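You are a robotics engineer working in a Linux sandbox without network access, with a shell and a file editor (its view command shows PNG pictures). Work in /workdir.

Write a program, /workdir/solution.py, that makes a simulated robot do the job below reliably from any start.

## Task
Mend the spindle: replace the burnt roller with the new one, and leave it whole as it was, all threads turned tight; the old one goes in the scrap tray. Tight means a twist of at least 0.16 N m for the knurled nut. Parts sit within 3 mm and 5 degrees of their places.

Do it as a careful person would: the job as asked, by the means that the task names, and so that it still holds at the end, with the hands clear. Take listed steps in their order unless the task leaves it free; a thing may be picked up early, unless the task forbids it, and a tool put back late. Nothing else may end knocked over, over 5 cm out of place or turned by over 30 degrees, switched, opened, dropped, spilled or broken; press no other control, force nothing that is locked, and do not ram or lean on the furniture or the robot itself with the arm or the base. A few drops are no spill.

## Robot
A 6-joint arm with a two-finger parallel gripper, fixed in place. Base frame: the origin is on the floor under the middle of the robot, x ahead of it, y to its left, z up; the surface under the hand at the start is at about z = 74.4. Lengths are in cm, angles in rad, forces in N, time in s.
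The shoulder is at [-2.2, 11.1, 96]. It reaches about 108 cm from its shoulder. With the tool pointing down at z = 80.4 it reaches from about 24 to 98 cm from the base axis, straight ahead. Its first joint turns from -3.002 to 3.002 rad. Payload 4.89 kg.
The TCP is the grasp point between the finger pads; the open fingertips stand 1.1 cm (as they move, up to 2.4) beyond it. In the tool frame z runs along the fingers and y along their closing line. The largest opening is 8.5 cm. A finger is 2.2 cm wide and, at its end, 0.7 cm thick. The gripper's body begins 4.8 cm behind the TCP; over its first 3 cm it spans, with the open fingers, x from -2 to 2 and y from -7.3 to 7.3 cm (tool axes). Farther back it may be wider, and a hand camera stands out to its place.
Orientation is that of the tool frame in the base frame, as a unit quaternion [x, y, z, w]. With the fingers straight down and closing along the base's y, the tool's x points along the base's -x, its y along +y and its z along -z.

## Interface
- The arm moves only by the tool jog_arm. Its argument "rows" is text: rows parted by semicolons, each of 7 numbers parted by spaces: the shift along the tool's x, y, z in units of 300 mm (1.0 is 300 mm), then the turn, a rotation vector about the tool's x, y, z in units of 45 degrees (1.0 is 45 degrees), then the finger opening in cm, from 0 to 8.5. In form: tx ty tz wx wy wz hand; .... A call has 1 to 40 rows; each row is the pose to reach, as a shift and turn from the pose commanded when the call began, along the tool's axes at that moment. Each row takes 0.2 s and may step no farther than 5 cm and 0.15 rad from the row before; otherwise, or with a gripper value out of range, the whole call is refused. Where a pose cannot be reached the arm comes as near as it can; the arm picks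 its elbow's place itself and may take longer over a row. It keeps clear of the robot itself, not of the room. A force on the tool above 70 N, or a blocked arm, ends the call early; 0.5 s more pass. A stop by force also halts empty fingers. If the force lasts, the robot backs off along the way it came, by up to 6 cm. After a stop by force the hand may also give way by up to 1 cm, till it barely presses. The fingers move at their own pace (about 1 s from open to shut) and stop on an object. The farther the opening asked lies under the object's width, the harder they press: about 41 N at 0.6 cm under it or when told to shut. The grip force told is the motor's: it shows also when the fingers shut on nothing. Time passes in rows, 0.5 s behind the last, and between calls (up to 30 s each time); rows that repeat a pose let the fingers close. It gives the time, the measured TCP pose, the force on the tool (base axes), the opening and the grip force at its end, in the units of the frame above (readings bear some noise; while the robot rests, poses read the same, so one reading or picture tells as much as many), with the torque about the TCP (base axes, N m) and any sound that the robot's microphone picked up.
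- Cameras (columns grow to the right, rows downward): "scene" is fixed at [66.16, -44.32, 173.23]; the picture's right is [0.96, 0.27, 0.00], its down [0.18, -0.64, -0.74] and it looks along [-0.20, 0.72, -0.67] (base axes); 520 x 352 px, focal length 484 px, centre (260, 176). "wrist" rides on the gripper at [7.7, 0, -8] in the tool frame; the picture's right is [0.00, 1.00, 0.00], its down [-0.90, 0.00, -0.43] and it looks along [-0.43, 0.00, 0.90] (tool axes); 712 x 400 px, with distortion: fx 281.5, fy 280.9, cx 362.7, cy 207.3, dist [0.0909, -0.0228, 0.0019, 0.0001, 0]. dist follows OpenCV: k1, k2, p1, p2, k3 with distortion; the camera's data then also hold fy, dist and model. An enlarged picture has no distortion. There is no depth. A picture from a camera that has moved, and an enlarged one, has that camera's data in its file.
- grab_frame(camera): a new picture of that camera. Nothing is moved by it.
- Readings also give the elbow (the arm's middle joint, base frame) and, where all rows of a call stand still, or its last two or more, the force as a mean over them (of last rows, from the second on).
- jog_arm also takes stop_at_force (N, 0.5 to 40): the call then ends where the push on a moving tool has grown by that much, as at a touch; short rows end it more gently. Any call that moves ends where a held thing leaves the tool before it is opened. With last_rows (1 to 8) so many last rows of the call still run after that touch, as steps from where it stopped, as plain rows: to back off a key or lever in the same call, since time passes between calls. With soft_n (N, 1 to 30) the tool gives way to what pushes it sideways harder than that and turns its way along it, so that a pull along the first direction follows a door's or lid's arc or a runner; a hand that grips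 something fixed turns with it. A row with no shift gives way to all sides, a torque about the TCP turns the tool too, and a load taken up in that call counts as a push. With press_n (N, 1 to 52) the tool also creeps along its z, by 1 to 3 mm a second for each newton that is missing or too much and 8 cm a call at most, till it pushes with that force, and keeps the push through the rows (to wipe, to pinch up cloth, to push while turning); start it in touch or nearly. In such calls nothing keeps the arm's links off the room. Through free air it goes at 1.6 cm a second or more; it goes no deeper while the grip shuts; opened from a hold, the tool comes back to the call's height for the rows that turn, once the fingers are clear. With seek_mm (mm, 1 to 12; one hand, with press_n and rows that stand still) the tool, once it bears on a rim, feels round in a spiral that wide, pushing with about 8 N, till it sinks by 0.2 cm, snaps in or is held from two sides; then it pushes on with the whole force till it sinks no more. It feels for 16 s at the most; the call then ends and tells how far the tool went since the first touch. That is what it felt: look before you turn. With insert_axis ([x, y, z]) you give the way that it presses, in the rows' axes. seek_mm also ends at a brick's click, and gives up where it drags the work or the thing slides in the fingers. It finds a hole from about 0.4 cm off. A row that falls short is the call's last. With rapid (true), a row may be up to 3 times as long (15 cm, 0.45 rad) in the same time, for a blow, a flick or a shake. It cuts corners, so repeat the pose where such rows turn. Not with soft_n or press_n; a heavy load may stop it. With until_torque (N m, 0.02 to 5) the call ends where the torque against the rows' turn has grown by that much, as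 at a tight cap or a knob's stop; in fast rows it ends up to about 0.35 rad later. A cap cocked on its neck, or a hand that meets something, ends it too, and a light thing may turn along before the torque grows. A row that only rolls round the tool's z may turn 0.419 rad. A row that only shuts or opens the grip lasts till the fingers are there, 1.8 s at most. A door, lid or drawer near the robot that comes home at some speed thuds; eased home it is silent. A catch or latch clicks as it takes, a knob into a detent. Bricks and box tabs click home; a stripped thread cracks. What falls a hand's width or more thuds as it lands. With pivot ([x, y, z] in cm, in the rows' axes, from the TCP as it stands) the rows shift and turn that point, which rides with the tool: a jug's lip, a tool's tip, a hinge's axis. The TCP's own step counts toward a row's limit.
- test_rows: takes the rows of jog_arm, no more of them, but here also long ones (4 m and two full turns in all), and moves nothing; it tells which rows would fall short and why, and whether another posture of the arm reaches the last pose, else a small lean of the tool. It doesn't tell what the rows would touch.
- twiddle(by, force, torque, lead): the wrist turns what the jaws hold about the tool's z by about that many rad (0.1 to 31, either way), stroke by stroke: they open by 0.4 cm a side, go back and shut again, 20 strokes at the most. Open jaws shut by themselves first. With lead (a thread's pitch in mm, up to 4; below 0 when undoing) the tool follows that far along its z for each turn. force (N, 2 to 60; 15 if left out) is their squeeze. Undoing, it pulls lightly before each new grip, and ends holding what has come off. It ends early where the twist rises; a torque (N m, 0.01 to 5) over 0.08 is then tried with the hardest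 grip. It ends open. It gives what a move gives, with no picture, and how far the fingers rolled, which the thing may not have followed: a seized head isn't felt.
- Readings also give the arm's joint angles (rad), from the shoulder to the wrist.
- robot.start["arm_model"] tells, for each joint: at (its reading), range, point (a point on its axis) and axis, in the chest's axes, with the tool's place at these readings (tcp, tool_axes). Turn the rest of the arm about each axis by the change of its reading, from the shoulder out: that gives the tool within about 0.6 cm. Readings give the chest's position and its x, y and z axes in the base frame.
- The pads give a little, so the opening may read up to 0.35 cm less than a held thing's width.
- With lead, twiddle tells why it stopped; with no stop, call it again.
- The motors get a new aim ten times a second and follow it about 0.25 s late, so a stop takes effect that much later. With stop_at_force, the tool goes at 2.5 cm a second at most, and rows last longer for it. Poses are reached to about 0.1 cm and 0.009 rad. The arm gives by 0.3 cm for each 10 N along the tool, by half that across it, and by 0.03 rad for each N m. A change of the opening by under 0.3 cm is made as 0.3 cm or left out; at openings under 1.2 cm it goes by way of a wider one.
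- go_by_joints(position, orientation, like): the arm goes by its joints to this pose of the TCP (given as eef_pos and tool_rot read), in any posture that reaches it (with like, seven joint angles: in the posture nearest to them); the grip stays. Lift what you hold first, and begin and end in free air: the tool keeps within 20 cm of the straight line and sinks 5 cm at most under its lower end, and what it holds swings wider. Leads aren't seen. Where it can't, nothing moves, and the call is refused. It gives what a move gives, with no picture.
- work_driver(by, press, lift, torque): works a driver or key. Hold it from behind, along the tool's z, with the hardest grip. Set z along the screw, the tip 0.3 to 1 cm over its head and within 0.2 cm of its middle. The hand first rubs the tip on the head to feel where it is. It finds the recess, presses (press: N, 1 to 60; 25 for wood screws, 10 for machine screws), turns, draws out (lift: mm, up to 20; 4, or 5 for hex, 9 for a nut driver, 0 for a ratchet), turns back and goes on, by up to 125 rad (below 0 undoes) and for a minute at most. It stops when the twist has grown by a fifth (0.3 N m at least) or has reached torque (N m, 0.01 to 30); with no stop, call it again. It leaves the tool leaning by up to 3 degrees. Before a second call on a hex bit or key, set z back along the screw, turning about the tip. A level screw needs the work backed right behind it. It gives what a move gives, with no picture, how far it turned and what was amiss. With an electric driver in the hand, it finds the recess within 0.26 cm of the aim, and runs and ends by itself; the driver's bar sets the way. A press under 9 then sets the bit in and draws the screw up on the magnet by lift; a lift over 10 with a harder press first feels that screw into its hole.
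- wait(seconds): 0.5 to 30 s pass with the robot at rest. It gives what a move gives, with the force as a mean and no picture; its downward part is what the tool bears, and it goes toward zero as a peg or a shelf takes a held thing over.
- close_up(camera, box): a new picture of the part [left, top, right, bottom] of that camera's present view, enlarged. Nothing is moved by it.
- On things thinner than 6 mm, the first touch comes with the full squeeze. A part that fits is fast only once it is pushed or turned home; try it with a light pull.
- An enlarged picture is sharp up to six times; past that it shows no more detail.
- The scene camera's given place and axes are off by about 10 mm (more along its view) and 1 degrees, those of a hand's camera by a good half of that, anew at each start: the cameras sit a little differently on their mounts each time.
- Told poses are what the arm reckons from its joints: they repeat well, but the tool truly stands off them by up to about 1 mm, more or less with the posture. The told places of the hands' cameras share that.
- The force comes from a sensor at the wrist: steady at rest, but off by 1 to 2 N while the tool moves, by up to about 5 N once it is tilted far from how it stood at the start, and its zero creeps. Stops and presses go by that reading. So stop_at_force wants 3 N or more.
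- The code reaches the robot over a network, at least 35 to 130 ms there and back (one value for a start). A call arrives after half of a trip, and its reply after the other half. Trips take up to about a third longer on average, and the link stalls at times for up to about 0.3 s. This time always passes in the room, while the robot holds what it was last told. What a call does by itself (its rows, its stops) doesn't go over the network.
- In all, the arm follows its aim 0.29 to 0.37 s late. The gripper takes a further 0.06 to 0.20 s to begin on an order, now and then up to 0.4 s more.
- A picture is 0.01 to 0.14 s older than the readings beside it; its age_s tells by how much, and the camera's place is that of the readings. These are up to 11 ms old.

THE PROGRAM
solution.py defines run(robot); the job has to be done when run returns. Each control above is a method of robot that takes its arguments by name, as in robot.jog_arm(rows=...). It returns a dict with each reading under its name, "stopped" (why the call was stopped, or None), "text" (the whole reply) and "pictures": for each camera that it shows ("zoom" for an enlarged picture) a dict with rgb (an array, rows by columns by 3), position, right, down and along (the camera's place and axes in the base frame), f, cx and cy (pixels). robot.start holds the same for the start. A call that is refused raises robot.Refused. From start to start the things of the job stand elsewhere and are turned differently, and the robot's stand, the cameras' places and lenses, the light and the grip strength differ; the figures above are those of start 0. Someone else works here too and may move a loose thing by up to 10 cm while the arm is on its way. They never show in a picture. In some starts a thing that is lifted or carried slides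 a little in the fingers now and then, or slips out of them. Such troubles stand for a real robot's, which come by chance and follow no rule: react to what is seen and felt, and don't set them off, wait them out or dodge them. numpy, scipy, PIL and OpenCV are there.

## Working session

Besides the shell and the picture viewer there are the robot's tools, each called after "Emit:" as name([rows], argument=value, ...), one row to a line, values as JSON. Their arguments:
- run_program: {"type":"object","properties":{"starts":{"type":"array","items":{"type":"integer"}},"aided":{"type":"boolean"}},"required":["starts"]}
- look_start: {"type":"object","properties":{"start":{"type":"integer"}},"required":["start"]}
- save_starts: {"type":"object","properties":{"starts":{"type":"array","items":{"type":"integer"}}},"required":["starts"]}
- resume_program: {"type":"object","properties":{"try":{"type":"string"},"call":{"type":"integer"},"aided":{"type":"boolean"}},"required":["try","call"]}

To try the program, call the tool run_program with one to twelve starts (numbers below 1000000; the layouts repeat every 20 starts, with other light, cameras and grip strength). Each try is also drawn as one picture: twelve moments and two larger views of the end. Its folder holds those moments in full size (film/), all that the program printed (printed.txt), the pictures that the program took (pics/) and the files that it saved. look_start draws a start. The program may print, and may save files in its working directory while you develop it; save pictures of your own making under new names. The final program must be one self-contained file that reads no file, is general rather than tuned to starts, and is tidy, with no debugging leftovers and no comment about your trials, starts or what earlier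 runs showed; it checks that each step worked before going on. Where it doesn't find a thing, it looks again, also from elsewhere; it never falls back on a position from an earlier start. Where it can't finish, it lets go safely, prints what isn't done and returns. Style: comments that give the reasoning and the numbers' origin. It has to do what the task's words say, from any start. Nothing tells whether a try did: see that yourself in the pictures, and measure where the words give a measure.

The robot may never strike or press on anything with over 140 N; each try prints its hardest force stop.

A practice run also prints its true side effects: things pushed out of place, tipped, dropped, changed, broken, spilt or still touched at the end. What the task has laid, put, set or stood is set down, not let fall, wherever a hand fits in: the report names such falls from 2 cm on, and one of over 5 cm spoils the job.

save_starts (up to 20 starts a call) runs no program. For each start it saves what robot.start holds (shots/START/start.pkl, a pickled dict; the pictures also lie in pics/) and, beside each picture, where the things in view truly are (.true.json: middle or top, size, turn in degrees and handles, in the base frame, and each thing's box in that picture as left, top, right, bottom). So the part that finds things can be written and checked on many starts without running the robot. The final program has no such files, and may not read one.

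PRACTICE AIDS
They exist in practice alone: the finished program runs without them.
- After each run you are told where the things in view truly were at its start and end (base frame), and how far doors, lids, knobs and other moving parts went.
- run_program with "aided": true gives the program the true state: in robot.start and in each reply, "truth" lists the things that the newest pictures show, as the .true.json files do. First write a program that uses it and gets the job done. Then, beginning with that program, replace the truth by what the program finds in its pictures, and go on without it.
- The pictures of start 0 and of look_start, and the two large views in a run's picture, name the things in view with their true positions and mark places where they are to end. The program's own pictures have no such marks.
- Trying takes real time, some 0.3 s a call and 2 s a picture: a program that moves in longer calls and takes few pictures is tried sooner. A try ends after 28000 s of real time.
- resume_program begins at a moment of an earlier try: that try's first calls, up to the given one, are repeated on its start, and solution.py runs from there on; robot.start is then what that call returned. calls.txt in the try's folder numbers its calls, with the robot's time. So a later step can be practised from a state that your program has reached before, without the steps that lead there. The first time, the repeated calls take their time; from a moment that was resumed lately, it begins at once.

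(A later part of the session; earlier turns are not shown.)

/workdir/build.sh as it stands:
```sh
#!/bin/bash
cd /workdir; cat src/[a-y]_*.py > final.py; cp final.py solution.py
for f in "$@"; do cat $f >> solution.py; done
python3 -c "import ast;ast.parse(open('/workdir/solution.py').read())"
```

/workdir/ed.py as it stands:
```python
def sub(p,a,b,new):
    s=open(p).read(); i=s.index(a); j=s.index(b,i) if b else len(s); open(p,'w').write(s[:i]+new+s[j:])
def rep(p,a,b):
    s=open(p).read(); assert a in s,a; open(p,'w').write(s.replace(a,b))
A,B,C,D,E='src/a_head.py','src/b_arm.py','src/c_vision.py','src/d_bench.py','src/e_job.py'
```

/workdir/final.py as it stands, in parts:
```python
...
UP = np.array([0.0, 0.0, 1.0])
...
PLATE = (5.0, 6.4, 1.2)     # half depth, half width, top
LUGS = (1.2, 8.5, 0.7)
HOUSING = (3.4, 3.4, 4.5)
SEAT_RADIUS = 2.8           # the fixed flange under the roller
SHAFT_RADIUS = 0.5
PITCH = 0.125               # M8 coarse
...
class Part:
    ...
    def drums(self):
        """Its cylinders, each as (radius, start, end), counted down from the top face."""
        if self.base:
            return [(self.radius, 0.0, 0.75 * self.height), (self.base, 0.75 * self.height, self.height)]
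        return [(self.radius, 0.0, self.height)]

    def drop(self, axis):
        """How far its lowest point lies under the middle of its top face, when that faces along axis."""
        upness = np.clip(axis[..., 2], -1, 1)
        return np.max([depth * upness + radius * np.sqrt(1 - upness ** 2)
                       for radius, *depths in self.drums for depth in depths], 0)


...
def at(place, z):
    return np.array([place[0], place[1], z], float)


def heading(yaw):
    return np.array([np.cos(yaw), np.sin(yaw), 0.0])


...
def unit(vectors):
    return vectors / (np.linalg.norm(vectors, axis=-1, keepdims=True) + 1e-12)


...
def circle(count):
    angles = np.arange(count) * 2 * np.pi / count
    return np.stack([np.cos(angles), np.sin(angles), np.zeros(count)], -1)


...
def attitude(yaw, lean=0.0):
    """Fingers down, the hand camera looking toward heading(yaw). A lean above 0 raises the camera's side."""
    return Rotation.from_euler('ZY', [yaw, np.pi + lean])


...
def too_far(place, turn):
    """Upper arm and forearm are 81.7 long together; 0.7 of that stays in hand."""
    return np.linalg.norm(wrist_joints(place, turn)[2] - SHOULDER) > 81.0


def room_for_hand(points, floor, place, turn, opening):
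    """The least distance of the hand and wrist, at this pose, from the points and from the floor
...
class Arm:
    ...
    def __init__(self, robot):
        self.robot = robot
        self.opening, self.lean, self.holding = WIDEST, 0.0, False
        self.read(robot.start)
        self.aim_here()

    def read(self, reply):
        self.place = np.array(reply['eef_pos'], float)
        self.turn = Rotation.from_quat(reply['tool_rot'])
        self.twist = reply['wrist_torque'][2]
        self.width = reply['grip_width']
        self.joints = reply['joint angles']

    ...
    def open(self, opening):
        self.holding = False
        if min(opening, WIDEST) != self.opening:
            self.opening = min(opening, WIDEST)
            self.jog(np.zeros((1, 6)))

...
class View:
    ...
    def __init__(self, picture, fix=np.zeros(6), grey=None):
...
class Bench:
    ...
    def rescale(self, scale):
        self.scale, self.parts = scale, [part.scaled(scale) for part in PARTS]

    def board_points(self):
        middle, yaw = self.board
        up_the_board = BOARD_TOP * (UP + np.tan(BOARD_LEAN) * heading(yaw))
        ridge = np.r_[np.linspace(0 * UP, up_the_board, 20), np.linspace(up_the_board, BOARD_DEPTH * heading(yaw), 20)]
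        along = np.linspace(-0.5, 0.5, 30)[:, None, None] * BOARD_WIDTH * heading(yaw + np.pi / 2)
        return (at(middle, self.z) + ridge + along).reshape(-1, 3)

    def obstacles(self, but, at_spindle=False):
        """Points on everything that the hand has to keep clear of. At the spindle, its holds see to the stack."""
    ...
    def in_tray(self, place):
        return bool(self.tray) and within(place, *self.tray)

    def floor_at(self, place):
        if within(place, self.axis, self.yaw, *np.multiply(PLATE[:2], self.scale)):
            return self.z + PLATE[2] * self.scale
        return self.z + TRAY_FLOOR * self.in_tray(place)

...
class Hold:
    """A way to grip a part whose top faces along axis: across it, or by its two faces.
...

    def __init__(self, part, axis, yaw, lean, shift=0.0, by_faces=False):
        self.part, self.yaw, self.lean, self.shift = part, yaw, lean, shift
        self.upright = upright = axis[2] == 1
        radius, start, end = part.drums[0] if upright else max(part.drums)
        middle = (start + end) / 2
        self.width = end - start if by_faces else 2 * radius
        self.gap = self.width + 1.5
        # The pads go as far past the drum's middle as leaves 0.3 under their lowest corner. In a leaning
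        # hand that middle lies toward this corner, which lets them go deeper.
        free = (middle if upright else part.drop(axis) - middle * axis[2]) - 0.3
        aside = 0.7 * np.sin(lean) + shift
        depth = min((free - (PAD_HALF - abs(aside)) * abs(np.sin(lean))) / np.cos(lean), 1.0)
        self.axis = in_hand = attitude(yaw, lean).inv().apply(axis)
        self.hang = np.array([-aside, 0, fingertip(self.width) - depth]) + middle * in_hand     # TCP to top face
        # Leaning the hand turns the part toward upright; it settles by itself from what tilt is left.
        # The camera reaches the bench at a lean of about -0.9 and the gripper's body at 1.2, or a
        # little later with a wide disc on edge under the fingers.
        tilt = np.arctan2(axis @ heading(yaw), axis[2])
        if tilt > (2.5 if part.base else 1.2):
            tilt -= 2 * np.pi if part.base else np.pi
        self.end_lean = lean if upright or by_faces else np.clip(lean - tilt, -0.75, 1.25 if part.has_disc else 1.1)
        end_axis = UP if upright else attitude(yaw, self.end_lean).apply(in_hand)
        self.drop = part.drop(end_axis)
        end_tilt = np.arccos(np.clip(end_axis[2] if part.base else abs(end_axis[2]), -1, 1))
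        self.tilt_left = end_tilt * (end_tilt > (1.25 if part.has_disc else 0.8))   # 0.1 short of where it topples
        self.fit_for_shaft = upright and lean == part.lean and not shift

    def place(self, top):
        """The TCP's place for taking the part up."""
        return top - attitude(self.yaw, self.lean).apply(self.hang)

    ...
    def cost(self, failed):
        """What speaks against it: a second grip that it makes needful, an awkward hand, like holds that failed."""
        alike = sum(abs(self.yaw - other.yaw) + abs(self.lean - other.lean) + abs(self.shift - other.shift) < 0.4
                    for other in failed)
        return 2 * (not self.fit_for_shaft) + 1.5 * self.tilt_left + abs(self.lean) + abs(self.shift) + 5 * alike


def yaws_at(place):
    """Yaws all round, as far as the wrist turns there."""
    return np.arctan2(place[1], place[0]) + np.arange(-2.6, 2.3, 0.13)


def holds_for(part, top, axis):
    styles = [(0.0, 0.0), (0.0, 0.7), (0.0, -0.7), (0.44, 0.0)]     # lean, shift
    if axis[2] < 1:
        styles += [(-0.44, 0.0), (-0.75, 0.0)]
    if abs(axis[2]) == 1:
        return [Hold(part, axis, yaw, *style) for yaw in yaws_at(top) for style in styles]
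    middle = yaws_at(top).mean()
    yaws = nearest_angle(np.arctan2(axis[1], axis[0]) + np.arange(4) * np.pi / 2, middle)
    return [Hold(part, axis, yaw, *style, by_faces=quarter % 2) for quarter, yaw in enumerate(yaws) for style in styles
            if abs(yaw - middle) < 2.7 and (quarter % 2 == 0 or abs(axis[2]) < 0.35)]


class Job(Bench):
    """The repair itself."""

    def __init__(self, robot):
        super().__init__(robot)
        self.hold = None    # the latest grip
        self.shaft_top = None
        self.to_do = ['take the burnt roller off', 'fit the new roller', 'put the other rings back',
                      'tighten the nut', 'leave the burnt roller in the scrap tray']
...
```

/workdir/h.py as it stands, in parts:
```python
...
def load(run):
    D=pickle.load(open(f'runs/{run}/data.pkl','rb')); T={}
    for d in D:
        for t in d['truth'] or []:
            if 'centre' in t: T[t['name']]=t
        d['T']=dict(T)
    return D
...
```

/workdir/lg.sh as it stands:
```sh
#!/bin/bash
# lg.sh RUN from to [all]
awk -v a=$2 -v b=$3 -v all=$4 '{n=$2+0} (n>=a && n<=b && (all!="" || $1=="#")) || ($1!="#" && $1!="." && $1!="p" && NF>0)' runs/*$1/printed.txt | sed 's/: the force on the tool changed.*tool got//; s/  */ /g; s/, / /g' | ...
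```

Emit:
run_program(starts=[154,155,156,158,159,160,161,162,163,164,165,166])

```text
start 154: the program ran to its end; ended at 888 s after 503 calls; force stops 0; side effects: none; picture: runs/024_start154/film.png
truly, at the start (base frame, cm): new roller middle [42.1, 52.9, 75.4], turned 56.0 degrees; guide flange middle [55.4, 36.8, 82.1], turned -46.0 degrees; brass spacer middle [55.4, 36.8, 83.6], turned -46.0 degrees; toothed pulley middle [55.4, 36.8, 85.0], turned -46.0 degrees; knurled nut middle [55.4, 36.8, 86.7], turned -46.0 degrees; burnt roller middle [55.4, 36.8, 80.0], turned -46.0 degrees; scrap tray top [62.0, 20.2, 74.5], turned -22.0 degrees
truly, at the end (base frame, cm): new roller middle [55.4, 36.8, 80.0], turned 60.0 degrees; guide flange middle [55.5, 36.8, 82.1], turned -63.0 degrees; brass spacer middle [55.5, 36.8, 83.6], turned -46.0 degrees; toothed pulley middle [55.4, 36.8, 85.0], turned -46.0 degrees; knurled nut middle [55.4, 36.8, 86.7], turned -169.0 degrees; burnt roller middle [62.0, 20.3, 75.8], turned -39.0 degrees; scrap tray top [62.0, 20.2, 74.5], turned -22.0 degrees; scrap tray middle [62.0, 20.2, 75.7], turned -22.0 degrees; leaflet middle [64.4, 54.6, 87.4], turned -45.0 degrees
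                                                                                                                                                                                                                                                                                                                                                                                                                                                                                                                                                                                                                                                                                                                                                                                                                                                                                                                                                                                                                                                                                                                                                                                                                                                                                                                                                                                                                                                                                                                                                                                                                                                                                                                                                                                                                                                                                                                                                                                                                                                                                                                                                                                                                                                                                                                                                                                                                                                                       
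SUMMARY calls 503 t 888.3 todo 0 twist (0.27 0.24) scatter 0.023 after_drop:guide@209 after_drop:knurl@399 pecks3:knurl@433

start 155: the program ran to its end; ended at 748 s after 440 calls; force stops 0; side effects: none; picture: runs/024_start155/film.png
truly, at the start (base frame, cm): new roller middle [50.5, 39.9, 75.5], turned -53.0 degrees; guide flange middle [58.5, 31.2, 82.5], turned -51.0 degrees; brass spacer middle [58.5, 31.2, 84.1], turned -51.0 degrees; toothed pulley middle [58.5, 31.2, 85.6], turned -51.0 degrees; knurled nut middle [58.5, 31.2, 87.3], turned -51.0 degrees; burnt roller middle [58.5, 31.2, 80.4], turned -51.0 degrees; scrap tray top [67.6, 11.7, 74.5], turned -48.0 degrees; scrap tray middle [67.6, 11.7, 75.6], turned -48.0 degrees
truly, at the end (base frame, cm): new roller middle [58.5, 31.2, 80.4], turned -130.0 degrees; guide flange middle [58.5, 31.2, 82.5], turned -51.0 degrees; brass spacer middle [58.6, 31.2, 84.1], turned -50.0 degrees; toothed pulley middle [58.6, 31.2, 85.6], turned -50.0 degrees; knurled nut middle [58.5, 31.2, 87.3], turned 176.0 degrees; burnt roller middle [67.6, 11.7, 75.8], turned -46.0 degrees; scrap tray top [67.6, 11.7, 74.5], turned -48.0 degrees; scrap tray middle [67.6, 11.7, 75.6], turned -48.0 degrees; leaflet middle [83.5, 45.0, 87.4], turned -35.0 degrees
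                                                                                                                                                                                                                                                                                                                                                                                                                                                                                                                                                                                                                                                                                                                                                                                                                                                                                                                                                                                                                                                                                                                                                                                                                                                                                                                                                                                                                                                                                                                                                                                                                                                                                                                                                                                                                                                                                                                                                                                                                                                                                                                                                                                                                                                                                                                                                                                                                                                                                                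                 
SUMMARY calls 440 t 747.6 todo 0 twist (0.28 0.24) scatter 0.024 pecks3:knurl@370

start 156: the program ran to its end; ended at 798 s after 453 calls; force stops 0; side effects: none; picture: runs/024_start156/film.png
truly, at the start (base frame, cm): new roller middle [55.3, 19.3, 76.1], turned 20.0 degrees; guide flange middle [62.6, 28.9, 82.8], turned -59.0 degrees; brass spacer middle [62.6, 28.9, 84.4], turned -59.0 degrees; toothed pulley middle [62.6, 28.9, 85.9], turned -59.0 degrees; knurled nut middle [62.6, 28.9, 87.6], turned 87.0 degrees; burnt roller middle [62.6, 28.9, 80.8], turned -59.0 degrees; scrap tray top [69.5, 3.4, 75.1], turned -59.0 degrees
truly, at the end (base frame, cm): new roller middle [62.6, 28.8, 80.8], turned 48.0 degrees; guide flange middle [62.6, 28.9, 82.8], turned 24.0 degrees; brass spacer middle [62.6, 28.8, 84.4], turned -59.0 degrees; toothed pulley middle [62.6, 28.8, 85.9], turned -59.0 degrees; knurled nut middle [62.6, 28.9, 87.5], turned -58.0 degrees; burnt roller middle [69.5, 3.5, 76.4], turned -59.0 degrees; scrap tray top [69.5, 3.4, 75.1], turned -59.0 degrees; scrap tray middle [69.5, 3.4, 76.3], turned -59.0 degrees; leaflet middle [91.5, 34.2, 88.0], turned -49.0 degrees
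                                                                                                                                                                                                                                                                                                                                                                                                                                                                                                                                                                                                                                                                                                                                                                                                                                                                                                                                                                                                                                                                                                                                                                                                                                                                                                                                                                                                                                                                                                                                                                                                                                                                                                                                                                                                                                                                                                                                                                                                                                                                                                                                                                                                                                                                                                                                                                                                                                                                                               
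SUMMARY calls 453 t 798.2 todo 0 twist (0.26 0.23) scatter 0.025 no-grip:guide@273 pecks3:knurl@384

start 158: the program ran to its end; ended at 739 s after 431 calls; force stops 0; side effects: none; picture: runs/024_start158/film.png
truly, at the start (base frame, cm): new roller middle [31.3, 55.3, 76.1], turned 127.0 degrees; guide flange middle [43.0, 57.3, 82.7], turned -31.0 degrees; brass spacer middle [43.0, 57.3, 84.2], turned -31.0 degrees; toothed pulley middle [43.0, 57.3, 85.7], turned -31.0 degrees; knurled nut middle [43.0, 57.3, 87.3], turned -31.0 degrees; burnt roller middle [43.0, 57.3, 80.7], turned -31.0 degrees; scrap tray top [59.7, 48.0, 75.2], turned -54.0 degrees
truly, at the end (base frame, cm): new roller middle [43.0, 57.3, 80.7], turned 134.0 degrees; guide flange middle [43.0, 57.3, 82.7], turned -31.0 degrees; toothed pulley middle [43.0, 57.3, 85.7], turned -31.0 degrees; knurled nut middle [43.0, 57.3, 87.3], turned -128.0 degrees; burnt roller middle [59.6, 48.1, 76.5], turned -45.0 degrees; scrap tray top [59.7, 48.0, 75.2], turned -54.0 degrees; scrap tray middle [59.7, 48.0, 76.4], turned -54.0 degrees; leaflet middle [65.7, 71.0, 88.1], turned -37.0 degrees
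                                                                                                                                                                                                                                                                                                                                                                                                                                                                                                                                                                                                                                                                                                                                                                                                                                                                                                                                                                                                                                                                                                                                                                                                                                                                                                                                                                                                                                                                                                                                                                                                                                                                                                                                                                                                                                                                                                                                                                                                                                                                                                                                                                                                                                                                                                                                                                                                                                                                                                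                 
SUMMARY calls 431 t 739.1 todo 0 twist (0.28 0.26) scatter 0.017 pecks3:knurl@363

start 159: the program ran to its end; ended at 758 s after 450 calls; force stops 0; side effects: none; picture: runs/024_start159/film.png
truly, at the start (base frame, cm): new roller middle [49.5, 40.5, 75.7], turned -2.0 degrees; guide flange middle [60.0, 28.4, 82.8], turned -54.0 degrees; brass spacer middle [60.0, 28.4, 84.4], turned -54.0 degrees; toothed pulley middle [60.0, 28.4, 86.0], turned -54.0 degrees; knurled nut middle [60.0, 28.4, 87.7], turned -54.0 degrees; burnt roller middle [60.0, 28.4, 80.6], turned -54.0 degrees; scrap tray top [73.0, 13.4, 74.6], turned -62.0 degrees; scrap tray middle [73.0, 13.4, 75.7], turned -62.0 degrees
truly, at the end (base frame, cm): new roller middle [60.0, 28.4, 80.6], turned 0.0 degrees; guide flange middle [60.0, 28.4, 82.8], turned -61.0 degrees; brass spacer middle [60.0, 28.4, 84.4], turned -54.0 degrees; toothed pulley middle [60.0, 28.4, 86.0], turned -54.0 degrees; knurled nut middle [60.0, 28.4, 87.7], turned -28.0 degrees; burnt roller middle [72.8, 13.3, 76.0], turned -62.0 degrees; scrap tray top [73.0, 13.4, 74.6], turned -62.0 degrees; scrap tray middle [73.0, 13.4, 75.7], turned -62.0 degrees; leaflet middle [86.5, 46.3, 87.6], turned -53.0 degrees
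                                                                                                                                                                                                                                                                                                                                                                                                                                                                                                                                                                                                                                                                                                                                                                                                                                                                                                                                                                                                                                                                                                                                                                                                                                                                                                                                                                                                                                                                                                                                                                                                                                                                                                                                                                                                                                                                                                                                                                                                                                                                                                                                                                                                                                                                                                                                                                                                                                                                                                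                 
SUMMARY calls 450 t 758.4 todo 0 twist (0.26 0.26) scatter 0.023 pecks3:knurl@370

start 160: the program ran to its end; ended at 772 s after 445 calls; force stops 0; side effects: none; picture: runs/024_start160/film.png
truly, at the start (base frame, cm): new roller middle [37.4, 44.9, 75.7], turned 1.0 degrees; guide flange middle [47.7, 49.3, 82.5], turned -33.0 degrees; toothed pulley middle [47.7, 49.3, 85.5], turned -33.0 degrees; knurled nut middle [47.7, 49.3, 87.4], turned -117.0 degrees; burnt roller middle [47.7, 49.3, 80.4], turned -33.0 degrees; scrap tray top [52.8, 31.8, 74.8], turned -53.0 degrees
truly, at the end (base frame, cm): new roller middle [47.6, 49.3, 80.4], turned -18.0 degrees; guide flange middle [47.7, 49.3, 82.5], turned -33.0 degrees; toothed pulley middle [47.6, 49.3, 85.5], turned -33.0 degrees; knurled nut middle [47.7, 49.3, 87.2], turned 48.0 degrees; burnt roller middle [52.9, 31.8, 76.1], turned -48.0 degrees; scrap tray top [52.8, 31.8, 74.8], turned -53.0 degrees; scrap tray middle [52.8, 31.8, 75.9], turned -53.0 degrees
                                                                                                                                                                                                                                                                                                                                                                                                                                                                                                                                                                                                                                                                                                                                                                                                                                                                                                                                                                                                                                                                                                                                                                                                                                                                                                                                               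                                                                                                                                                                                                                                                                                                                                                                                                                                                                                                                                                                                                                                                                                                                                                                                                                                                                                                                                                                                                                                                                                                                                                                  
SUMMARY calls 445 t 771.9 todo 0 twist (0.24 0.20) scatter 0.024 pecks3:knurl@353

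start 161: the program ran to its end; ended at 743 s after 456 calls; force stops 0; side effects: none; picture: runs/024_start161/film.png
truly, at the start (base frame, cm): new roller middle [34.5, 65.2, 76.2], turned -133.0 degrees; guide flange middle [33.4, 56.1, 83.0], turned -31.0 degrees; brass spacer middle [33.4, 56.1, 84.5], turned -31.0 degrees; toothed pulley middle [33.4, 56.1, 86.1], turned -31.0 degrees; knurled nut middle [33.4, 56.1, 87.7], turned -31.0 degrees; burnt roller middle [33.4, 56.1, 80.9], turned -31.0 degrees; scrap tray top [39.8, 37.7, 75.2], turned -9.0 degrees
truly, at the end (base frame, cm): new roller middle [33.4, 56.1, 80.9], turned -114.0 degrees; guide flange middle [33.4, 56.2, 83.0], turned -31.0 degrees; brass spacer middle [33.4, 56.1, 84.5], turned -31.0 degrees; toothed pulley middle [33.4, 56.2, 86.1], turned -67.0 degrees; knurled nut middle [33.4, 56.1, 87.7], turned 33.0 degrees; burnt roller middle [39.7, 37.7, 76.5], turned -30.0 degrees; scrap tray top [39.8, 37.7, 75.2], turned -9.0 degrees; scrap tray middle [39.8, 37.7, 76.5], turned -9.0 degrees; leaflet middle [48.9, 74.4, 88.1], turned -33.0 degrees
                                                                                                                                                                                                                                                                                                                                                                                                                                                                                                                                                                                                                                                                                                                                                                                                                                                                                                                                                                                                                                                                                                                                                                                                                                                               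                                                                                                                                                                                                                                                                                                                                                                                                                                                                                                                                                                                                                                                                                                                                                                                                                                                                                                                                                                                                                                                                                                                                                                                                                             
SUMMARY calls 456 t 742.9 todo 0 twist (0.26 0.23) scatter 0.014 after_drop:tooth@333 pecks3:knurl@394

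start 162: the program ran to its end; ended at 459 s after 275 calls; force stops 0; side effects: none; picture: runs/024_start162/film.png
truly, at the start (base frame, cm): new roller middle [52.0, 67.4, 76.0], turned 112.0 degrees; guide flange middle [53.2, 58.0, 83.0], turned -32.0 degrees; brass spacer middle [53.2, 58.0, 84.5], turned -32.0 degrees; toothed pulley middle [53.2, 58.0, 86.1], turned -32.0 degrees; knurled nut middle [53.2, 58.0, 87.7], turned -32.0 degrees; burnt roller middle [53.2, 58.0, 80.8], turned -32.0 degrees; scrap tray top [70.8, 49.2, 75.0], turned -57.0 degrees
truly, at the end (base frame, cm): new roller middle [57.5, 62.6, 76.7], turned 22.0 degrees; guide flange middle [62.0, 33.0, 75.4], turned -29.0 degrees; brass spacer middle [53.9, 37.6, 75.4], turned -30.0 degrees; toothed pulley middle [36.0, 48.0, 75.4], turned -34.0 degrees; knurled nut middle [44.8, 42.9, 75.5], turned 29.0 degrees; burnt roller middle [70.8, 49.2, 76.4], turned -22.0 degrees; scrap tray top [70.8, 49.2, 75.0], turned -57.0 degrees; scrap tray middle [70.8, 49.2, 76.2], turned -57.0 degrees; leaflet middle [64.5, 83.5, 87.9], turned -41.0 degrees
                                                                                                                                                                                                                                                                                                                                                                                                                                                                                                                                                                                                                                                                                                                                                                                                                                                                                                                                                                                                                                                                                                                                                                                                                                                               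                                                                                                                                                                                                                                                                                                                                                                                                                                                                                                                                                                                                                                                                                                                                                                                                                                                                                                                                                                                                                                                                                                                                                                                                                                                          
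SUMMARY calls 275 t 459.1 todo 4 twist 0 scatter 0.026 after_drop:new@254

start 163: the program ran to its end; ended at 875 s after 507 calls; force stops 0; side effects: none; picture: runs/024_start163/film.png
truly, at the start (base frame, cm): new roller middle [38.9, 39.6, 75.8], turned 160.0 degrees; guide flange middle [60.7, 41.9, 82.7], turned -41.0 degrees; brass spacer middle [60.7, 41.9, 84.3], turned -41.0 degrees; toothed pulley middle [60.7, 41.9, 85.8], turned -41.0 degrees; knurled nut middle [60.7, 41.9, 87.5], turned 84.0 degrees; burnt roller middle [60.7, 41.9, 80.6], turned -41.0 degrees; scrap tray top [82.0, 27.4, 74.7], turned -67.0 degrees
truly, at the end (base frame, cm): new roller middle [60.7, 41.9, 80.6], turned 156.0 degrees; guide flange middle [60.8, 41.9, 82.7], turned -40.0 degrees; brass spacer middle [60.7, 41.9, 84.3], turned -41.0 degrees; toothed pulley middle [60.7, 42.0, 85.8], turned -41.0 degrees; knurled nut middle [60.7, 41.9, 87.5], turned 141.0 degrees; burnt roller middle [82.2, 27.4, 76.1], turned -34.0 degrees; scrap tray top [82.1, 27.4, 74.7], turned -67.0 degrees; scrap tray middle [82.1, 27.4, 75.9], turned -67.0 degrees
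                                                                                                                                                                                                                                                                                                                                                                                                                                                                                                                                                                                                                                                                                                                                                                                                                                                                                                                                                                                                                                                                                                                                                                                                                                                                                                                                                                                                                                                                                                                                                                                                                                                                                                                                                                                                                                                                                                                                                                                                                                                                                                                                                                                                                                                                                                                                                                                                                                                        
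SUMMARY calls 507 t 874.9 todo 0 twist (0.29 0.23) scatter 0.025 after_drop:knurl@113 pecks4:tooth@371 no-sight:knurl@394 pecks3:knurl@419

start 164: the program ran to its end; ended at 814 s after 463 calls; force stops 0; side effects: none; picture: runs/024_start164/film.png
truly, at the start (base frame, cm): new roller middle [58.1, 37.9, 76.0], turned -73.0 degrees; guide flange middle [59.7, 48.0, 83.2], turned -44.0 degrees; brass spacer middle [59.7, 48.0, 84.8], turned -44.0 degrees; toothed pulley middle [59.7, 48.0, 86.4], turned -44.0 degrees; knurled nut middle [59.7, 48.0, 88.3], turned -138.0 degrees; burnt roller middle [59.7, 48.0, 81.0], turned -44.0 degrees; scrap tray top [66.3, 25.7, 75.0], turned -35.0 degrees; scrap tray middle [66.3, 25.7, 76.3], turned -35.0 degrees
truly, at the end (base frame, cm): new roller middle [59.7, 48.0, 81.0], turned 67.0 degrees; guide flange middle [59.7, 48.1, 83.2], turned -44.0 degrees; brass spacer middle [59.8, 48.0, 84.8], turned -67.0 degrees; toothed pulley middle [59.7, 48.0, 86.4], turned -51.0 degrees; knurled nut middle [59.7, 48.0, 88.2], turned 2.0 degrees; burnt roller middle [66.3, 25.7, 76.4], turned -47.0 degrees; scrap tray top [66.3, 25.7, 75.0], turned -35.0 degrees; scrap tray middle [66.3, 25.7, 76.3], turned -35.0 degrees; leaflet middle [81.9, 58.3, 87.9], turned -56.0 degrees
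                                                                                                                                                                                                                                                                                                                                                                                                                                                                                                                                                                                                                                                                                                                                                                                                                                                                                                                                                                                                                                                                                                                                                                                                                                                                                                                                                                                                                                                                                                                                                                                                                                                                                                                                                                                                                                                                                                                                                                                                                                                                                                                                                                                                                                                                                                                                                                                                                                                                                                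                 
SUMMARY calls 463 t 814.1 todo 0 twist (0.44 0.26) scatter 0.024 pecks3:knurl@367

start 165: the program ran to its end; ended at 782 s after 487 calls; force stops 0; side effects: none; picture: runs/024_start165/film.png
truly, at the start (base frame, cm): new roller middle [53.4, 44.5, 76.3], turned -124.0 degrees; guide flange middle [59.6, 31.9, 83.5], turned -49.0 degrees; toothed pulley middle [59.6, 31.9, 86.7], turned -49.0 degrees; knurled nut middle [59.6, 31.9, 88.5], turned -158.0 degrees; burnt roller middle [59.6, 31.9, 81.3], turned -49.0 degrees; scrap tray top [73.6, 14.0, 75.2], turned -65.0 degrees; scrap tray middle [73.6, 14.0, 76.4], turned -65.0 degrees
truly, at the end (base frame, cm): new roller middle [59.6, 32.0, 81.3], turned -128.0 degrees; guide flange middle [59.6, 31.9, 83.5], turned -53.0 degrees; brass spacer middle [59.6, 32.0, 85.1], turned -49.0 degrees; toothed pulley middle [59.6, 32.0, 86.7], turned -49.0 degrees; knurled nut middle [59.6, 31.9, 88.4], turned 89.0 degrees; burnt roller middle [73.7, 14.0, 76.6], turned -66.0 degrees; scrap tray top [73.6, 14.0, 75.2], turned -65.0 degrees; scrap tray middle [73.6, 14.0, 76.4], turned -65.0 degrees; leaflet middle [76.0, 47.7, 88.1], turned -48.0 degrees
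                                                                                                                                                                                                                                                                                                                                                                                                                                                                                                                                                                                                                                                                                                                                                                                                                                                                                                                                                                                                                                                                                                                                                                                                                                                                                                                                                                                                                                                                                                                                                                                                                                                                                                                                                                                                                                                                                                                                                                                                                                                                                                                                                                                                                                                                                                                                                                                                                                                                         
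SUMMARY calls 487 t 782.1 todo 0 twist (0.27 0.24) scatter 0.009 no-sight:guide@277 after_drop:brass@328 pecks3:knurl@417

start 166: the program ran to its end; ended at 794 s after 466 calls; force stops 0; side effects: none; picture: runs/024_start166/film.png
truly, at the start (base frame, cm): new roller middle [41.8, 52.6, 75.9], turned -45.0 degrees; guide flange middle [56.9, 53.8, 83.0], turned -35.0 degrees; toothed pulley middle [56.9, 53.8, 86.2], turned -35.0 degrees; knurled nut middle [56.9, 53.8, 87.9], turned -35.0 degrees; burnt roller middle [56.9, 53.8, 80.9], turned -35.0 degrees; scrap tray top [71.0, 35.6, 74.9], turned -2.0 degrees
truly, at the end (base frame, cm): new roller middle [56.9, 53.8, 80.9], turned -47.0 degrees; guide flange middle [56.9, 53.8, 83.0], turned -32.0 degrees; brass spacer middle [56.8, 53.8, 84.6], turned -42.0 degrees; toothed pulley middle [56.9, 53.8, 86.2], turned -42.0 degrees; knurled nut middle [56.9, 53.8, 88.0], turned 158.0 degrees; burnt roller middle [71.1, 35.6, 76.2], turned 1.0 degrees; scrap tray top [71.0, 35.6, 74.9], turned -2.0 degrees; scrap tray middle [71.0, 35.6, 75.9], turned -2.0 degrees
                                                                                                                                                                                                                                                                                                                                                                                                                                                                                                                                                                                                                                                                                                                                                                                                                                                                                                                                                                                                                                                                                                                                                                                                                                                              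                                                                                                                                                                                                                                                                                                                                                                                                                                                                                                                                                                                                                                                                                                                                                                                                                                                                                                                                                                                                                                                                                                                                                                                                                                 
SUMMARY calls 466 t 794.5 todo 0 twist (0.25 0.21) scatter 0.016 pecks12:guide@287 pecks3:knurl@391
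```

```bash
cd /workdir && ./lg.sh 024_start162 246 280 all | cut -c1-200
```

```text
 . 246 412.6 [50.72 66.03 94.67] q6 -0.742 F [-0.5 -0.5 -0.2] T [0.1 -0.04 0.01] w 6.31 0.1
# 246 approach -> Hold(1.69 0.44 0.44 4.83 0.00)
 . 247 414.9 [51.91 67.73 82.3] q6 -0.74 F [-0.3 0.0 -0.3] T [-0.01 -0.02 0.02] w 6.31 0.1
# 247 sight (new roller [51.89 67.43 77.4 ] 1.50)
 p 248 zoom
# 248 sight -> [51.97 67.42 77.4 ]
# 248 grip (Hold(1.69 0.44 0.44 4.83 0.00) [51.97 67.42 77.4 ])
 . 249 416.6 [51.94 67.69 79.93] q6 -0.74 F [-0.5 -0.1 0.2] T [0.06 -0.04 0.02] w 6.31 0.1
 . 250 418.7 [51.94 67.71 77.38] q6 -0.74 F [0.0 -0.3 -0.2] T [0.06 0.01 -0.02] w 6.31 0.1
 . 251 420.9 [51.91 67.7 77.4] q6 -0.745 F [-0.7 -0.1 0.2] T [-0.01 0.0 0.02] w 4.68 25.9
# 251 grip -> True hang [ 0.25 -0. 0.12]
# 251 sight (new roller [51.97 67.42 77.4 ] 0.80)
 p 252 zoom
# 252 sight -> [51.94 67.43 77.4 ]
# 252 fit ()
# 252 choose 
# 253 choose -> (22 1.10)
 . 254 422.5 [51.99 67.72 83.73] q6 -0.742 F [-0.4 -0.4 0.0] T [0.07 -0.05 0.02] w 4.08 0.0 stopped in row 3: the held thing left the tool; the commanded pose is now the measured one
# 254 after_drop (new roller)
 . 255 425.0 [51.99 67.73 83.74] q6 -0.742 F [-0.4 -0.3 0.0] T [0.07 -0.02 0.01] w 4.08 0.2
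 . 256 426.5 [52.0 67.73 83.74] q6 -0.742 F [-0.2 -0.6 0.1] T [0.12 -0.01 0.0] w 6.36 0.0
# 256 on_shaft (new roller)
# 256 feel ([53.16 57.97 74.69] 90.61 81.83)
 . 257 427.9 [50.83 65.98 94.7] q6 -0.744 F [-1.3 -0.3 -1.3] T [-0.02 -0.14 0.07] w 6.36 0.1
 . 258 430.4 [53.1 57.94 94.69] q6 -0.349 F [-0.3 1.1 0.1] T [-0.14 -0.04 0.0] w 6.36 0.1
 . 259 431.2 [53.23 57.98 92.96] q6 -0.342 F [-0.5 0.5 0.7] T [-0.07 -0.06 0.03] w 6.36 0.1
 . 260 432.7 [53.22 58.0 92.99] q6 -0.342 F [-0.3 0.6 0.5] T [-0.08 -0.03 0.0] w 1.39 0.1
 . 261 439.3 [53.19 57.98 84.2] q6 -0.34 F [-0.3 0.6 0.6] T [-0.07 -0.03 0.01] w 1.39 0.0
 . 262 441.0 [53.17 57.96 93.03] q6 -0.34 F [-0.2 -0.2 -0.2] T [0.04 -0.01 -0.01] w 1.39 0.2
# 262 bare_spot ()
 . 263 441.9 [53.19 57.99 94.7] q6 -0.34 F [-0.2 0.0 0.4] T [-0.01 -0.03 -0.02] w 1.39 0.1
 . 264 444.3 [44.71 43.18 94.68] q6 -0.442 F [0.3 0.4 0.5] T [-0.05 0.06 -0.02] w 1.39 0.0
 p 265 wrist
# 265 bare_spot -> [26.96 53.18 74.69]
# 265 pick (new roller)
# 265 find (new roller)
 . 266 447.7 [51.97 67.74 94.64] q6 -0.239 F [-1.2 -0.2 0.9] T [0.04 -0.17 0.0] w 1.39 0.0
 . 267 449.5 [51.98 67.73 94.67] q6 -0.244 F [-0.6 -0.2 0.5] T [0.02 -0.08 0.0] w 8.52 0.1
 p 268 wrist
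# 268 take_stock ()
# 268 take_stock -> {burnt roller[70.74 49.17 77.75] new roller[57.98 63.05 77.4 ]}
# 268 inspect (new roller [57.98 63.05 77.4 ])
 . 269 452.1 [59.98 66.51 94.69] q6 -0.323 F [-0.9 0.1 0.8] T [-0.02 -0.11 0.0] w 8.52 0.1
 p 270 zoom
 . 271 454.3 [48.81 67.13 94.71] q6 -0.218 F [-0.2 0.4 0.5] T [-0.03 -0.03 0.0] w 8.52 0.1
 p 272 zoom
 . 273 457.0 [66.15 57.2 94.68] q6 -0.456 F [-0.3 0.6 -0.5] T [-0.1 -0.03 -0.01] w 8.52 0.0
 p 274 zoom
# 274 fit_pose (0.83 [57.67 62.97 78.1 ] [0.18 0.29 0.94])
# 274 inspect -> (0.83 [57.67 62.97 78.1 ] [0.18 0.29 0.94])
# 274 find -> ([57.67 62.97 78.1 ] [0.18 0.29 0.94])
# 274 approach 
# 274 choose 
Stopped as there is no room for the hand at the new roller. Not done: fit the new roller; put the other rings back; tighten the nut; leave the burnt roller in the scrap tray.
 . 275 459.1 [66.13 57.25 107.69] q6 -0.454 F [-0.7 0.9 0.0] T [-0.12 -0.08 -0.01] w 8.52 0.1
SUMMARY calls 275 t 459.1 todo 4 twist 0 scatter 0.026 after_drop:new@254
```

View /workdir/runs/024_start162/film.png

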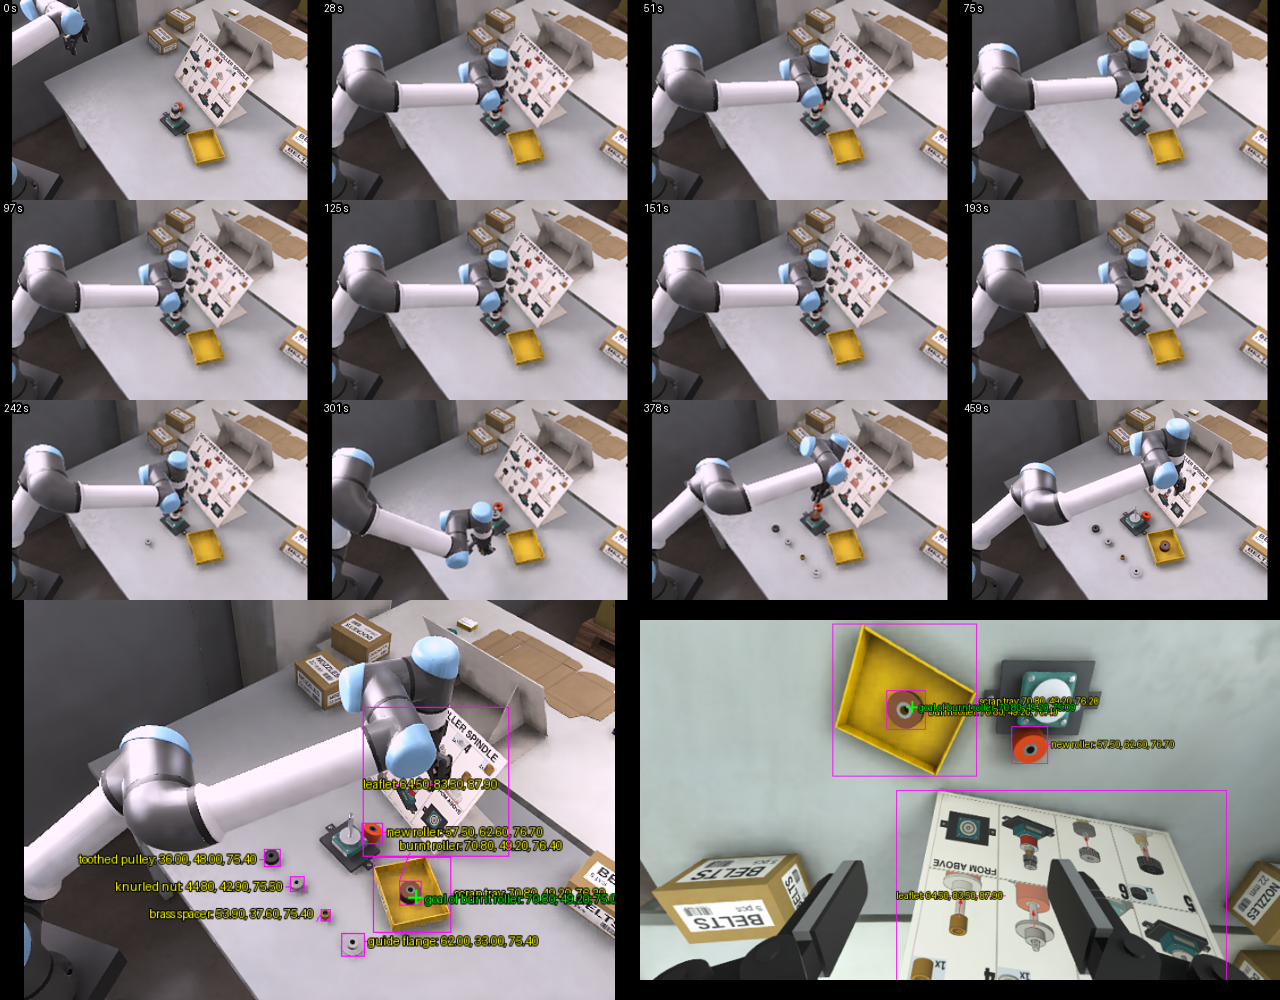

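```bash
cd /workdir && cat > t16.py <<'EOF'
import pickle,sys,numpy as np
import final as F
from final import *
np.set_printoptions(precision=2,suppress=True,linewidth=200)
def job_from(run):
    p=pickle.load(open(f'runs/{run}/data.pkl','rb'))[-1]
    j=Job.__new__(Job); j.z=p['z']; j.rescale(p['scale']); j.axis=p['axis']; j.yaw=p['yaw']; j.board=p['board']; j.tray=p['tray']
    j.loose={q.name:np.array([0,-50,j.z]) for q in j.parts}
    return j
if __name__=='__main__':
    j=job_from('024_start162'); part=j.parts[-1]
    top=np.array([57.67,62.97,78.1]); axis=unit(np.array([.18,.29,.94]))
    pts=j.obstacles(part); b=j.board_points(); rest=pts[:-len(b)]
    print(j.board, j.axis, j.yaw)
    for h in holds_for(part,top,axis):
        t=attitude(h.yaw,h.lean); pl=h.place(top)
        print('%.2f %.2f %.1f'%(h.yaw,h.lean,h.shift),'board %.2f rest %.2f'%(room_for_hand(b,j.z,pl,t,h.gap),room_for_hand(rest,j.z,pl,t,h.gap)),too_far(pl+6*UP,t))
    for lean in (-0.44,-0.2,0,0.2,0.44):
        print(lean,np.array([room_for_hand(pts,j.z,Hold(part,axis,y,lean).place(top),attitude(y,lean),6.3) for y in yaws_at(top)[::2]]).round(1))
EOF
python3 t16.py
```

```text
(array([57.96, 76.71, 74.69]), np.float64(0.8506520278826291)) [53.16 57.97 74.69] 1.051364891861977
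1.02 0.00 0.0 board 5.44 rest -1.75 False
1.02 0.00 0.7 board 5.44 rest -1.75 False
1.02 0.00 -0.7 board 5.44 rest -1.75 False
1.02 0.44 0.0 board 4.40 rest 0.29 True
1.02 -0.44 0.0 board 4.40 rest -3.94 False
1.02 -0.75 0.0 board 1.84 rest -3.24 False
-0.44 [ 0.2 -0.  -0.5 -1.  -1.  -1.  -1.5 -2.5 -3.8 -4.  -4.  -3.9 -3.7 -2.5 -1.4 -0.9 -0.9 -1.  -1. ]
-0.2 [ 0.3 -0.2 -0.8 -1.1 -1.  -1.1 -1.5 -2.5 -2.2 -1.6 -2.4 -1.7 -2.3 -2.5 -1.4 -1.  -0.9 -0.9 -1. ]
0 [-0.1 -1.1 -1.4 -1.1 -1.1 -1.  -1.5 -1.  -0.3 -1.4 -2.2 -1.3 -0.  -1.  -1.4 -1.  -1.  -1.  -1.4]
0.2 [-2.3 -2.4 -1.4 -1.  -1.  -0.9 -0.9 -0.9  0.  -1.4 -1.8 -1.3  0.2 -0.2 -0.8 -1.1 -1.1 -1.1 -1.4]
0.44 [-3.6 -2.4 -1.4 -1.  -0.9 -0.9 -1.  -0.5  0.1  0.   0.4  0.2  0.2  0.1 -0.5 -1.  -1.  -1.  -1.4]
```

```bash
cd /workdir && cp -r src src_024 && cat > e9.py <<'EOF'
from ed import *
rep(A,"SEAT_RADIUS = 2.8           # the fixed flange under the roller\n","")
sub(E,'    def __init__(self, part, axis, yaw, lean, shift=0.0, by_faces=False):','        # The pads go as far','''    def __init__(self, part, axis, yaw, lean, shift=0.0):
        self.part, self.yaw, self.lean, self.shift = part, yaw, lean, shift
        self.upright = upright = axis[2] == 1
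        # As they shut, the jaws square its axis up: along their closing line, or across it.
        in_hand = attitude(yaw, lean).inv().apply(axis)
        by_faces = abs(in_hand[1]) > np.sqrt(0.5)
        self.axis = unit(in_hand * ((0, 1, 0) if by_faces else (1, 0, 1)))
        self.skew = np.linalg.norm(self.axis - in_hand)
        radius, start, end = part.drums[0] if upright else max(part.drums)
        middle = (start + end) / 2
        self.width = end - start if by_faces else 2 * radius
        self.gap = self.width + 1.5
''')
rep(E,"        self.axis = in_hand = attitude(yaw, lean).inv().apply(axis)\n","")
rep(E,"attitude(yaw, self.end_lean).apply(in_hand)","attitude(yaw, self.end_lean).apply(self.axis)")
rep(E,"        return 2 * (not self.fit_for_shaft) + 1.5 * self.tilt_left + abs(self.lean) + abs(self.shift) + 5 * alike",
"""        awkward = abs(self.lean) + abs(self.shift) + 4 * self.skew
        return 2 * (not self.fit_for_shaft) + 1.5 * self.tilt_left + awkward + 5 * alike""")
sub(E,'def holds_for(part, top, axis):','class Job(Bench):','''def holds_for(part, top, axis):
    """The holds worth a thought: the open jaws still pass a part that is 20 degrees askew."""
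    styles = [(0.0, 0.0), (0.0, 0.7), (0.0, -0.7), (0.22, 0.0), (0.44, 0.0)]    # lean, shift
    if axis[2] < 1:
        styles += [(-0.44, 0.0), (-0.75, 0.0)]
    holds = [Hold(part, axis, yaw, *style) for yaw in yaws_at(top) for style in styles]
    return [hold for hold in holds if hold.skew < np.radians(20)]


''')
EOF
python3 e9.py && ./build.sh && cat > t17.py <<'EOF'
from t16 import *
import glob,time,collections
from multiprocessing import Pool
runs={int(r[-3:])%20:r[5:] for r in sorted(glob.glob('runs/02[124]_*'))}
def one(k):
    rng=np.random.default_rng(k); j=job_from(runs[k]); out=[]
    for i in range(60):
        part=j.parts[rng.integers(6)]
        while True:
            p=j.axis+heading(rng.uniform(0,7))*rng.uniform(4,20)
            loc=abs(Rotation.from_euler('z',-j.yaw).apply(p-j.axis))
            kind=rng.choice(['up','lie'])
            if kind=='up': axis=UP; ext=part.widest
            else:
                t=np.pi/2 if not part.has_disc else np.radians(133)
                axis=heading(rng.uniform(0,7))*np.sin(t)+np.cos(t)*UP; ext=None
            mid=at(p,0); top=mid+axis*part.height/2; top[2]=j.floor_at(p)+part.drop(axis)
            # body points
            u=unit(np.cross(axis,[0.3,0.2,0.9]));v=np.cross(axis,u)
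            body=np.concatenate([top-d*axis+r*(circle(16)[:,:1]*u+circle(16)[:,1:2]*v) for r,*ds in part.drums for d in ds])
            L=Rotation.from_euler('z',-j.yaw).apply(body-j.axis)
            if any(((abs(L[:,0])<a)&(abs(L[:,1])<b)&(L[:,2]<c-0.05)).any() for a,b,c in np.multiply((PLATE,LUGS,HOUSING),j.scale)): continue
            ins=[j.in_tray(q) for q in body]
            if any(ins) and not all(ins): continue
            B=Rotation.from_euler('z',-j.board[1]).apply(body-j.board[0])
            if ((B[:,0]>B[:,2]*0.5)&(abs(B[:,1])<21)).any(): continue
            break
        pts=j.obstacles(part)
        best=max([room_for_hand(pts,j.z,h.place(top),attitude(h.yaw,h.lean),h.gap) for h in holds_for(part,top,axis) if not too_far(h.place(top)+6*UP,attitude(h.yaw,h.lean))],default=-9)
        out.append((k,part.name,kind,best,Rotation.from_euler('z',-j.yaw).apply(p-j.axis)[:2],B[:,0].mean(),all(ins),Rotation.from_euler('z',-j.yaw).apply(axis)))
    return out
res=sum(Pool(8).map(one,sorted(runs)),[])
b=np.array([r[3] for r in res]); print(len(runs),len(b),[(t,(b<t).mean().round(3)) for t in (0.3,0,-0.3,-0.6,-1)])
for r in res:
    if r[3]<-0.45: print(r[0],r[1],r[2],'%.2f'%r[3],r[4],'board %.1f'%r[5],r[6],r[7])
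EOF
time python3 t17.py
```

```text
20 1200 [(0.3, np.float64(0.018)), (0, np.float64(0.005)), (-0.3, np.float64(0.0)), (-0.6, np.float64(0.0)), (-1, np.float64(0.0))]
real	0m57.750s
user	1m51.160s
sys	0m3.156s
```

```bash
cd /workdir && ./build.sh dev.py && cat dev_drop.py
```

```text
# ---- development: let parts fall on purpose while they are carried, to practise the recovery
_c0 = Job.carry_over; _done = set()
def _c1(self, place, z):
    p = self.hold.part; rng = np.random.default_rng(int(self.axis[0] * 1000) + _S['n'])
    if p.name not in _done and rng.random() < 0.45:
        _done.add(p.name)
        far = place if apart(place, self.axis) > 3 else at(self.arm.place, self.z)
        spot = self.axis + unit(at(far, self.z) - self.axis) * rng.uniform(1, 11)
        self.travel(self.carrying(spot, 0), self.arm.yaw, self.arm.lean + rng.uniform(0, 0.3), hold=self.hold)
        self.arm.open(7); self.robot.wait(seconds=3); self.robot.grab_frame(camera='scene')
        t = _S['truth'][p.name]; _S['ev'].append(f"[{p.name[:5]} {t['tilt']},{apart(t['centre'], self.axis):.0f}cm,z{t['centre'][2] - self.z:.1f}@{_S['n']}]")
        raise Dropped()
    _c0(self, place, z)
Job.carry_over = _c1
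```

Emit:
run_program(starts=[162])

```text
start 162: the program ran to its end; ended at 849 s after 513 calls; force stops 0; side effects: none; picture: runs/025_start162/film.png
truly, at the start (base frame, cm): new roller middle [52.0, 67.4, 76.0], turned 112.0 degrees; guide flange middle [53.2, 58.0, 83.0], turned -32.0 degrees; brass spacer middle [53.2, 58.0, 84.5], turned -32.0 degrees; toothed pulley middle [53.2, 58.0, 86.1], turned -32.0 degrees; knurled nut middle [53.2, 58.0, 87.7], turned -32.0 degrees; burnt roller middle [53.2, 58.0, 80.8], turned -32.0 degrees; scrap tray top [70.8, 49.2, 75.0], turned -57.0 degrees
truly, at the end (base frame, cm): new roller middle [53.2, 57.9, 80.8], turned 77.0 degrees; guide flange middle [53.2, 58.0, 83.0], turned -24.0 degrees; toothed pulley middle [53.2, 58.0, 86.1], turned -43.0 degrees; knurled nut middle [53.2, 58.0, 87.7], turned 83.0 degrees; burnt roller middle [70.9, 49.3, 76.4], turned -27.0 degrees; scrap tray top [70.8, 49.2, 75.0], turned -57.0 degrees; scrap tray middle [70.8, 49.2, 76.2], turned -57.0 degrees; leaflet middle [64.5, 83.5, 87.9], turned -41.0 degrees
                                                                                                                                                                                                                                                                                                                                                                                                                                                                                                                                                                                                                                                                                                                                                                                                                                                                                                                                                                                                                                                                                                                                                                                                                                                                               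                                                                                                                                                                                                                                                                                                                                                                                                                                                                                                                                                                                                                                                                                                                                                                                                                                                                                                                                                                                                                                                                                                                                                                       
SUMMARY calls 513 t 848.6 todo 0 twist (0.27 0.23) scatter 0.021 after_drop:tooth@340 after_drop:tooth@372 pecks5:tooth@406 pecks3:knurl@441
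```

```bash
cd /workdir && cat > mkres.py <<'EOF'
"""mkres.py RUN CALL 'python steps' -> dev_res.py"""
import pickle,sys,re,numpy as np
run,call,steps=sys.argv[1],int(sys.argv[2]),sys.argv[3]
P=[p for p in pickle.load(open(f'runs/{run}/data.pkl','rb')) if p['n']<=call+15]; p=P[-1]
txt=open(f'runs/{run}/printed.txt').read()
shaft=re.search(r'# STATE .* (\S+)\)\n',txt)[1]
loose={};part=None
import cv2
first=[q for q in P if q['key']=='wrist'][0]; grey=np.median(cv2.imdecode(first['pic']['rgb'],1)[::4,::4],axis=(0,1))
for l in txt.split('\n'):
    m=re.match(r'# +(\d+) (\w+) (.*)',l)
    if not m or int(m[1])>call: continue
    if m[2] in('take_off','put_on'):
        if m[2]=='put_on' and kind=='put_on': loose.pop(part,None)
        part=m[3].strip('()'); kind=m[2]
    if m[2]=='set_down' and m[3][0]=='(': loose[part]=[float(x) for x in re.findall(r'[-\d.]+',m[3])[:2]]+[p['z']+1.6]
    if m[2]=='take_stock':
        for n,v in re.findall(r'(\w+ \w+)\[(.*?)\]',m[3]): loose[n]=[float(x) for x in v.split()]
st=dict(z=p['z'],axis=p['axis'],yaw=p['yaw'],board=p['board'],tray=p['tray'],shaft_top=eval(shaft),loose={k:np.array(v) for k,v in loose.items()})
open('dev_res.py','w').write(f'''
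from numpy import array
def _mend(self):
    self.__dict__.update({st!r}); self.rescale({p['scale']!r}); self.camera.fix = {p['fix']!r}; self.camera.grey = {grey!r}
    arm = self.arm; arm.opening = round(arm.width, 1); z = arm.turn.apply(UP); arm.lean = float(np.arctan2(-z @ heading(arm.yaw), -z[2]))
    nut, pulley, spacer, flange, burnt, new = self.parts
    {steps}
    self.to_do = []
Job.mend = _mend
_run2 = run
def run(robot):
    class R:
        start = {{**robot.wait(seconds=0.5), 'pictures': robot.grab_frame(camera='wrist')['pictures']}}
        def __getattr__(s, n): return getattr(robot, n)
    _run2(R())
''')
EOF
python3 mkres.py 024_start162 262 'self.put_on(new)' && ./build.sh dev.py dev_res.py
```

```text
(no output)
```

Emit:
resume_program(try="024_start162", call=262)

```text
start 162: the program ran to its end; ended at 542 s after 61 calls; force stops 0; side effects: none; picture: runs/026_start162/film.png
truly, at the start (base frame, cm): new roller middle [52.0, 67.4, 76.0], turned 112.0 degrees; guide flange middle [53.2, 58.0, 83.0], turned -32.0 degrees; brass spacer middle [53.2, 58.0, 84.5], turned -32.0 degrees; toothed pulley middle [53.2, 58.0, 86.1], turned -32.0 degrees; knurled nut middle [53.2, 58.0, 87.7], turned -32.0 degrees; burnt roller middle [53.2, 58.0, 80.8], turned -32.0 degrees; scrap tray top [70.8, 49.2, 75.0], turned -57.0 degrees
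truly, at the end (base frame, cm): new roller middle [53.2, 57.9, 80.8], turned 12.0 degrees; guide flange middle [62.0, 33.0, 75.4], turned -29.0 degrees; brass spacer middle [53.9, 37.6, 75.4], turned -30.0 degrees; toothed pulley middle [36.0, 48.0, 75.4], turned -34.0 degrees; knurled nut middle [44.8, 42.9, 75.5], turned 29.0 degrees; burnt roller middle [70.8, 49.2, 76.4], turned -22.0 degrees; scrap tray top [70.8, 49.2, 75.0], turned -57.0 degrees; leaflet middle [64.5, 83.5, 87.9], turned -41.0 degrees; scrap tray middle [70.8, 49.2, 76.2], turned -57.0 degrees
                                                                                                                                                                                                                                                                                                                                                                                                                                                                                                                                                                                                                                                                                                                                                                                                                                                                                                                                                                                                                                                                                                                                                                                                                                                                                                                                                                                                                                                                                                                                                                                                                                                                                                                                                                                                                                                                                              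                                                                                                                                                                                                                                                                                                                                                                                                                                                                                                                                                                                                                                              
SUMMARY calls 59 t 542.2 todo 0 twist 0 scatter -1.000
```

```bash
cd /workdir && ./build.sh dev.py dev_drop.py
```

```text
(no output)
```

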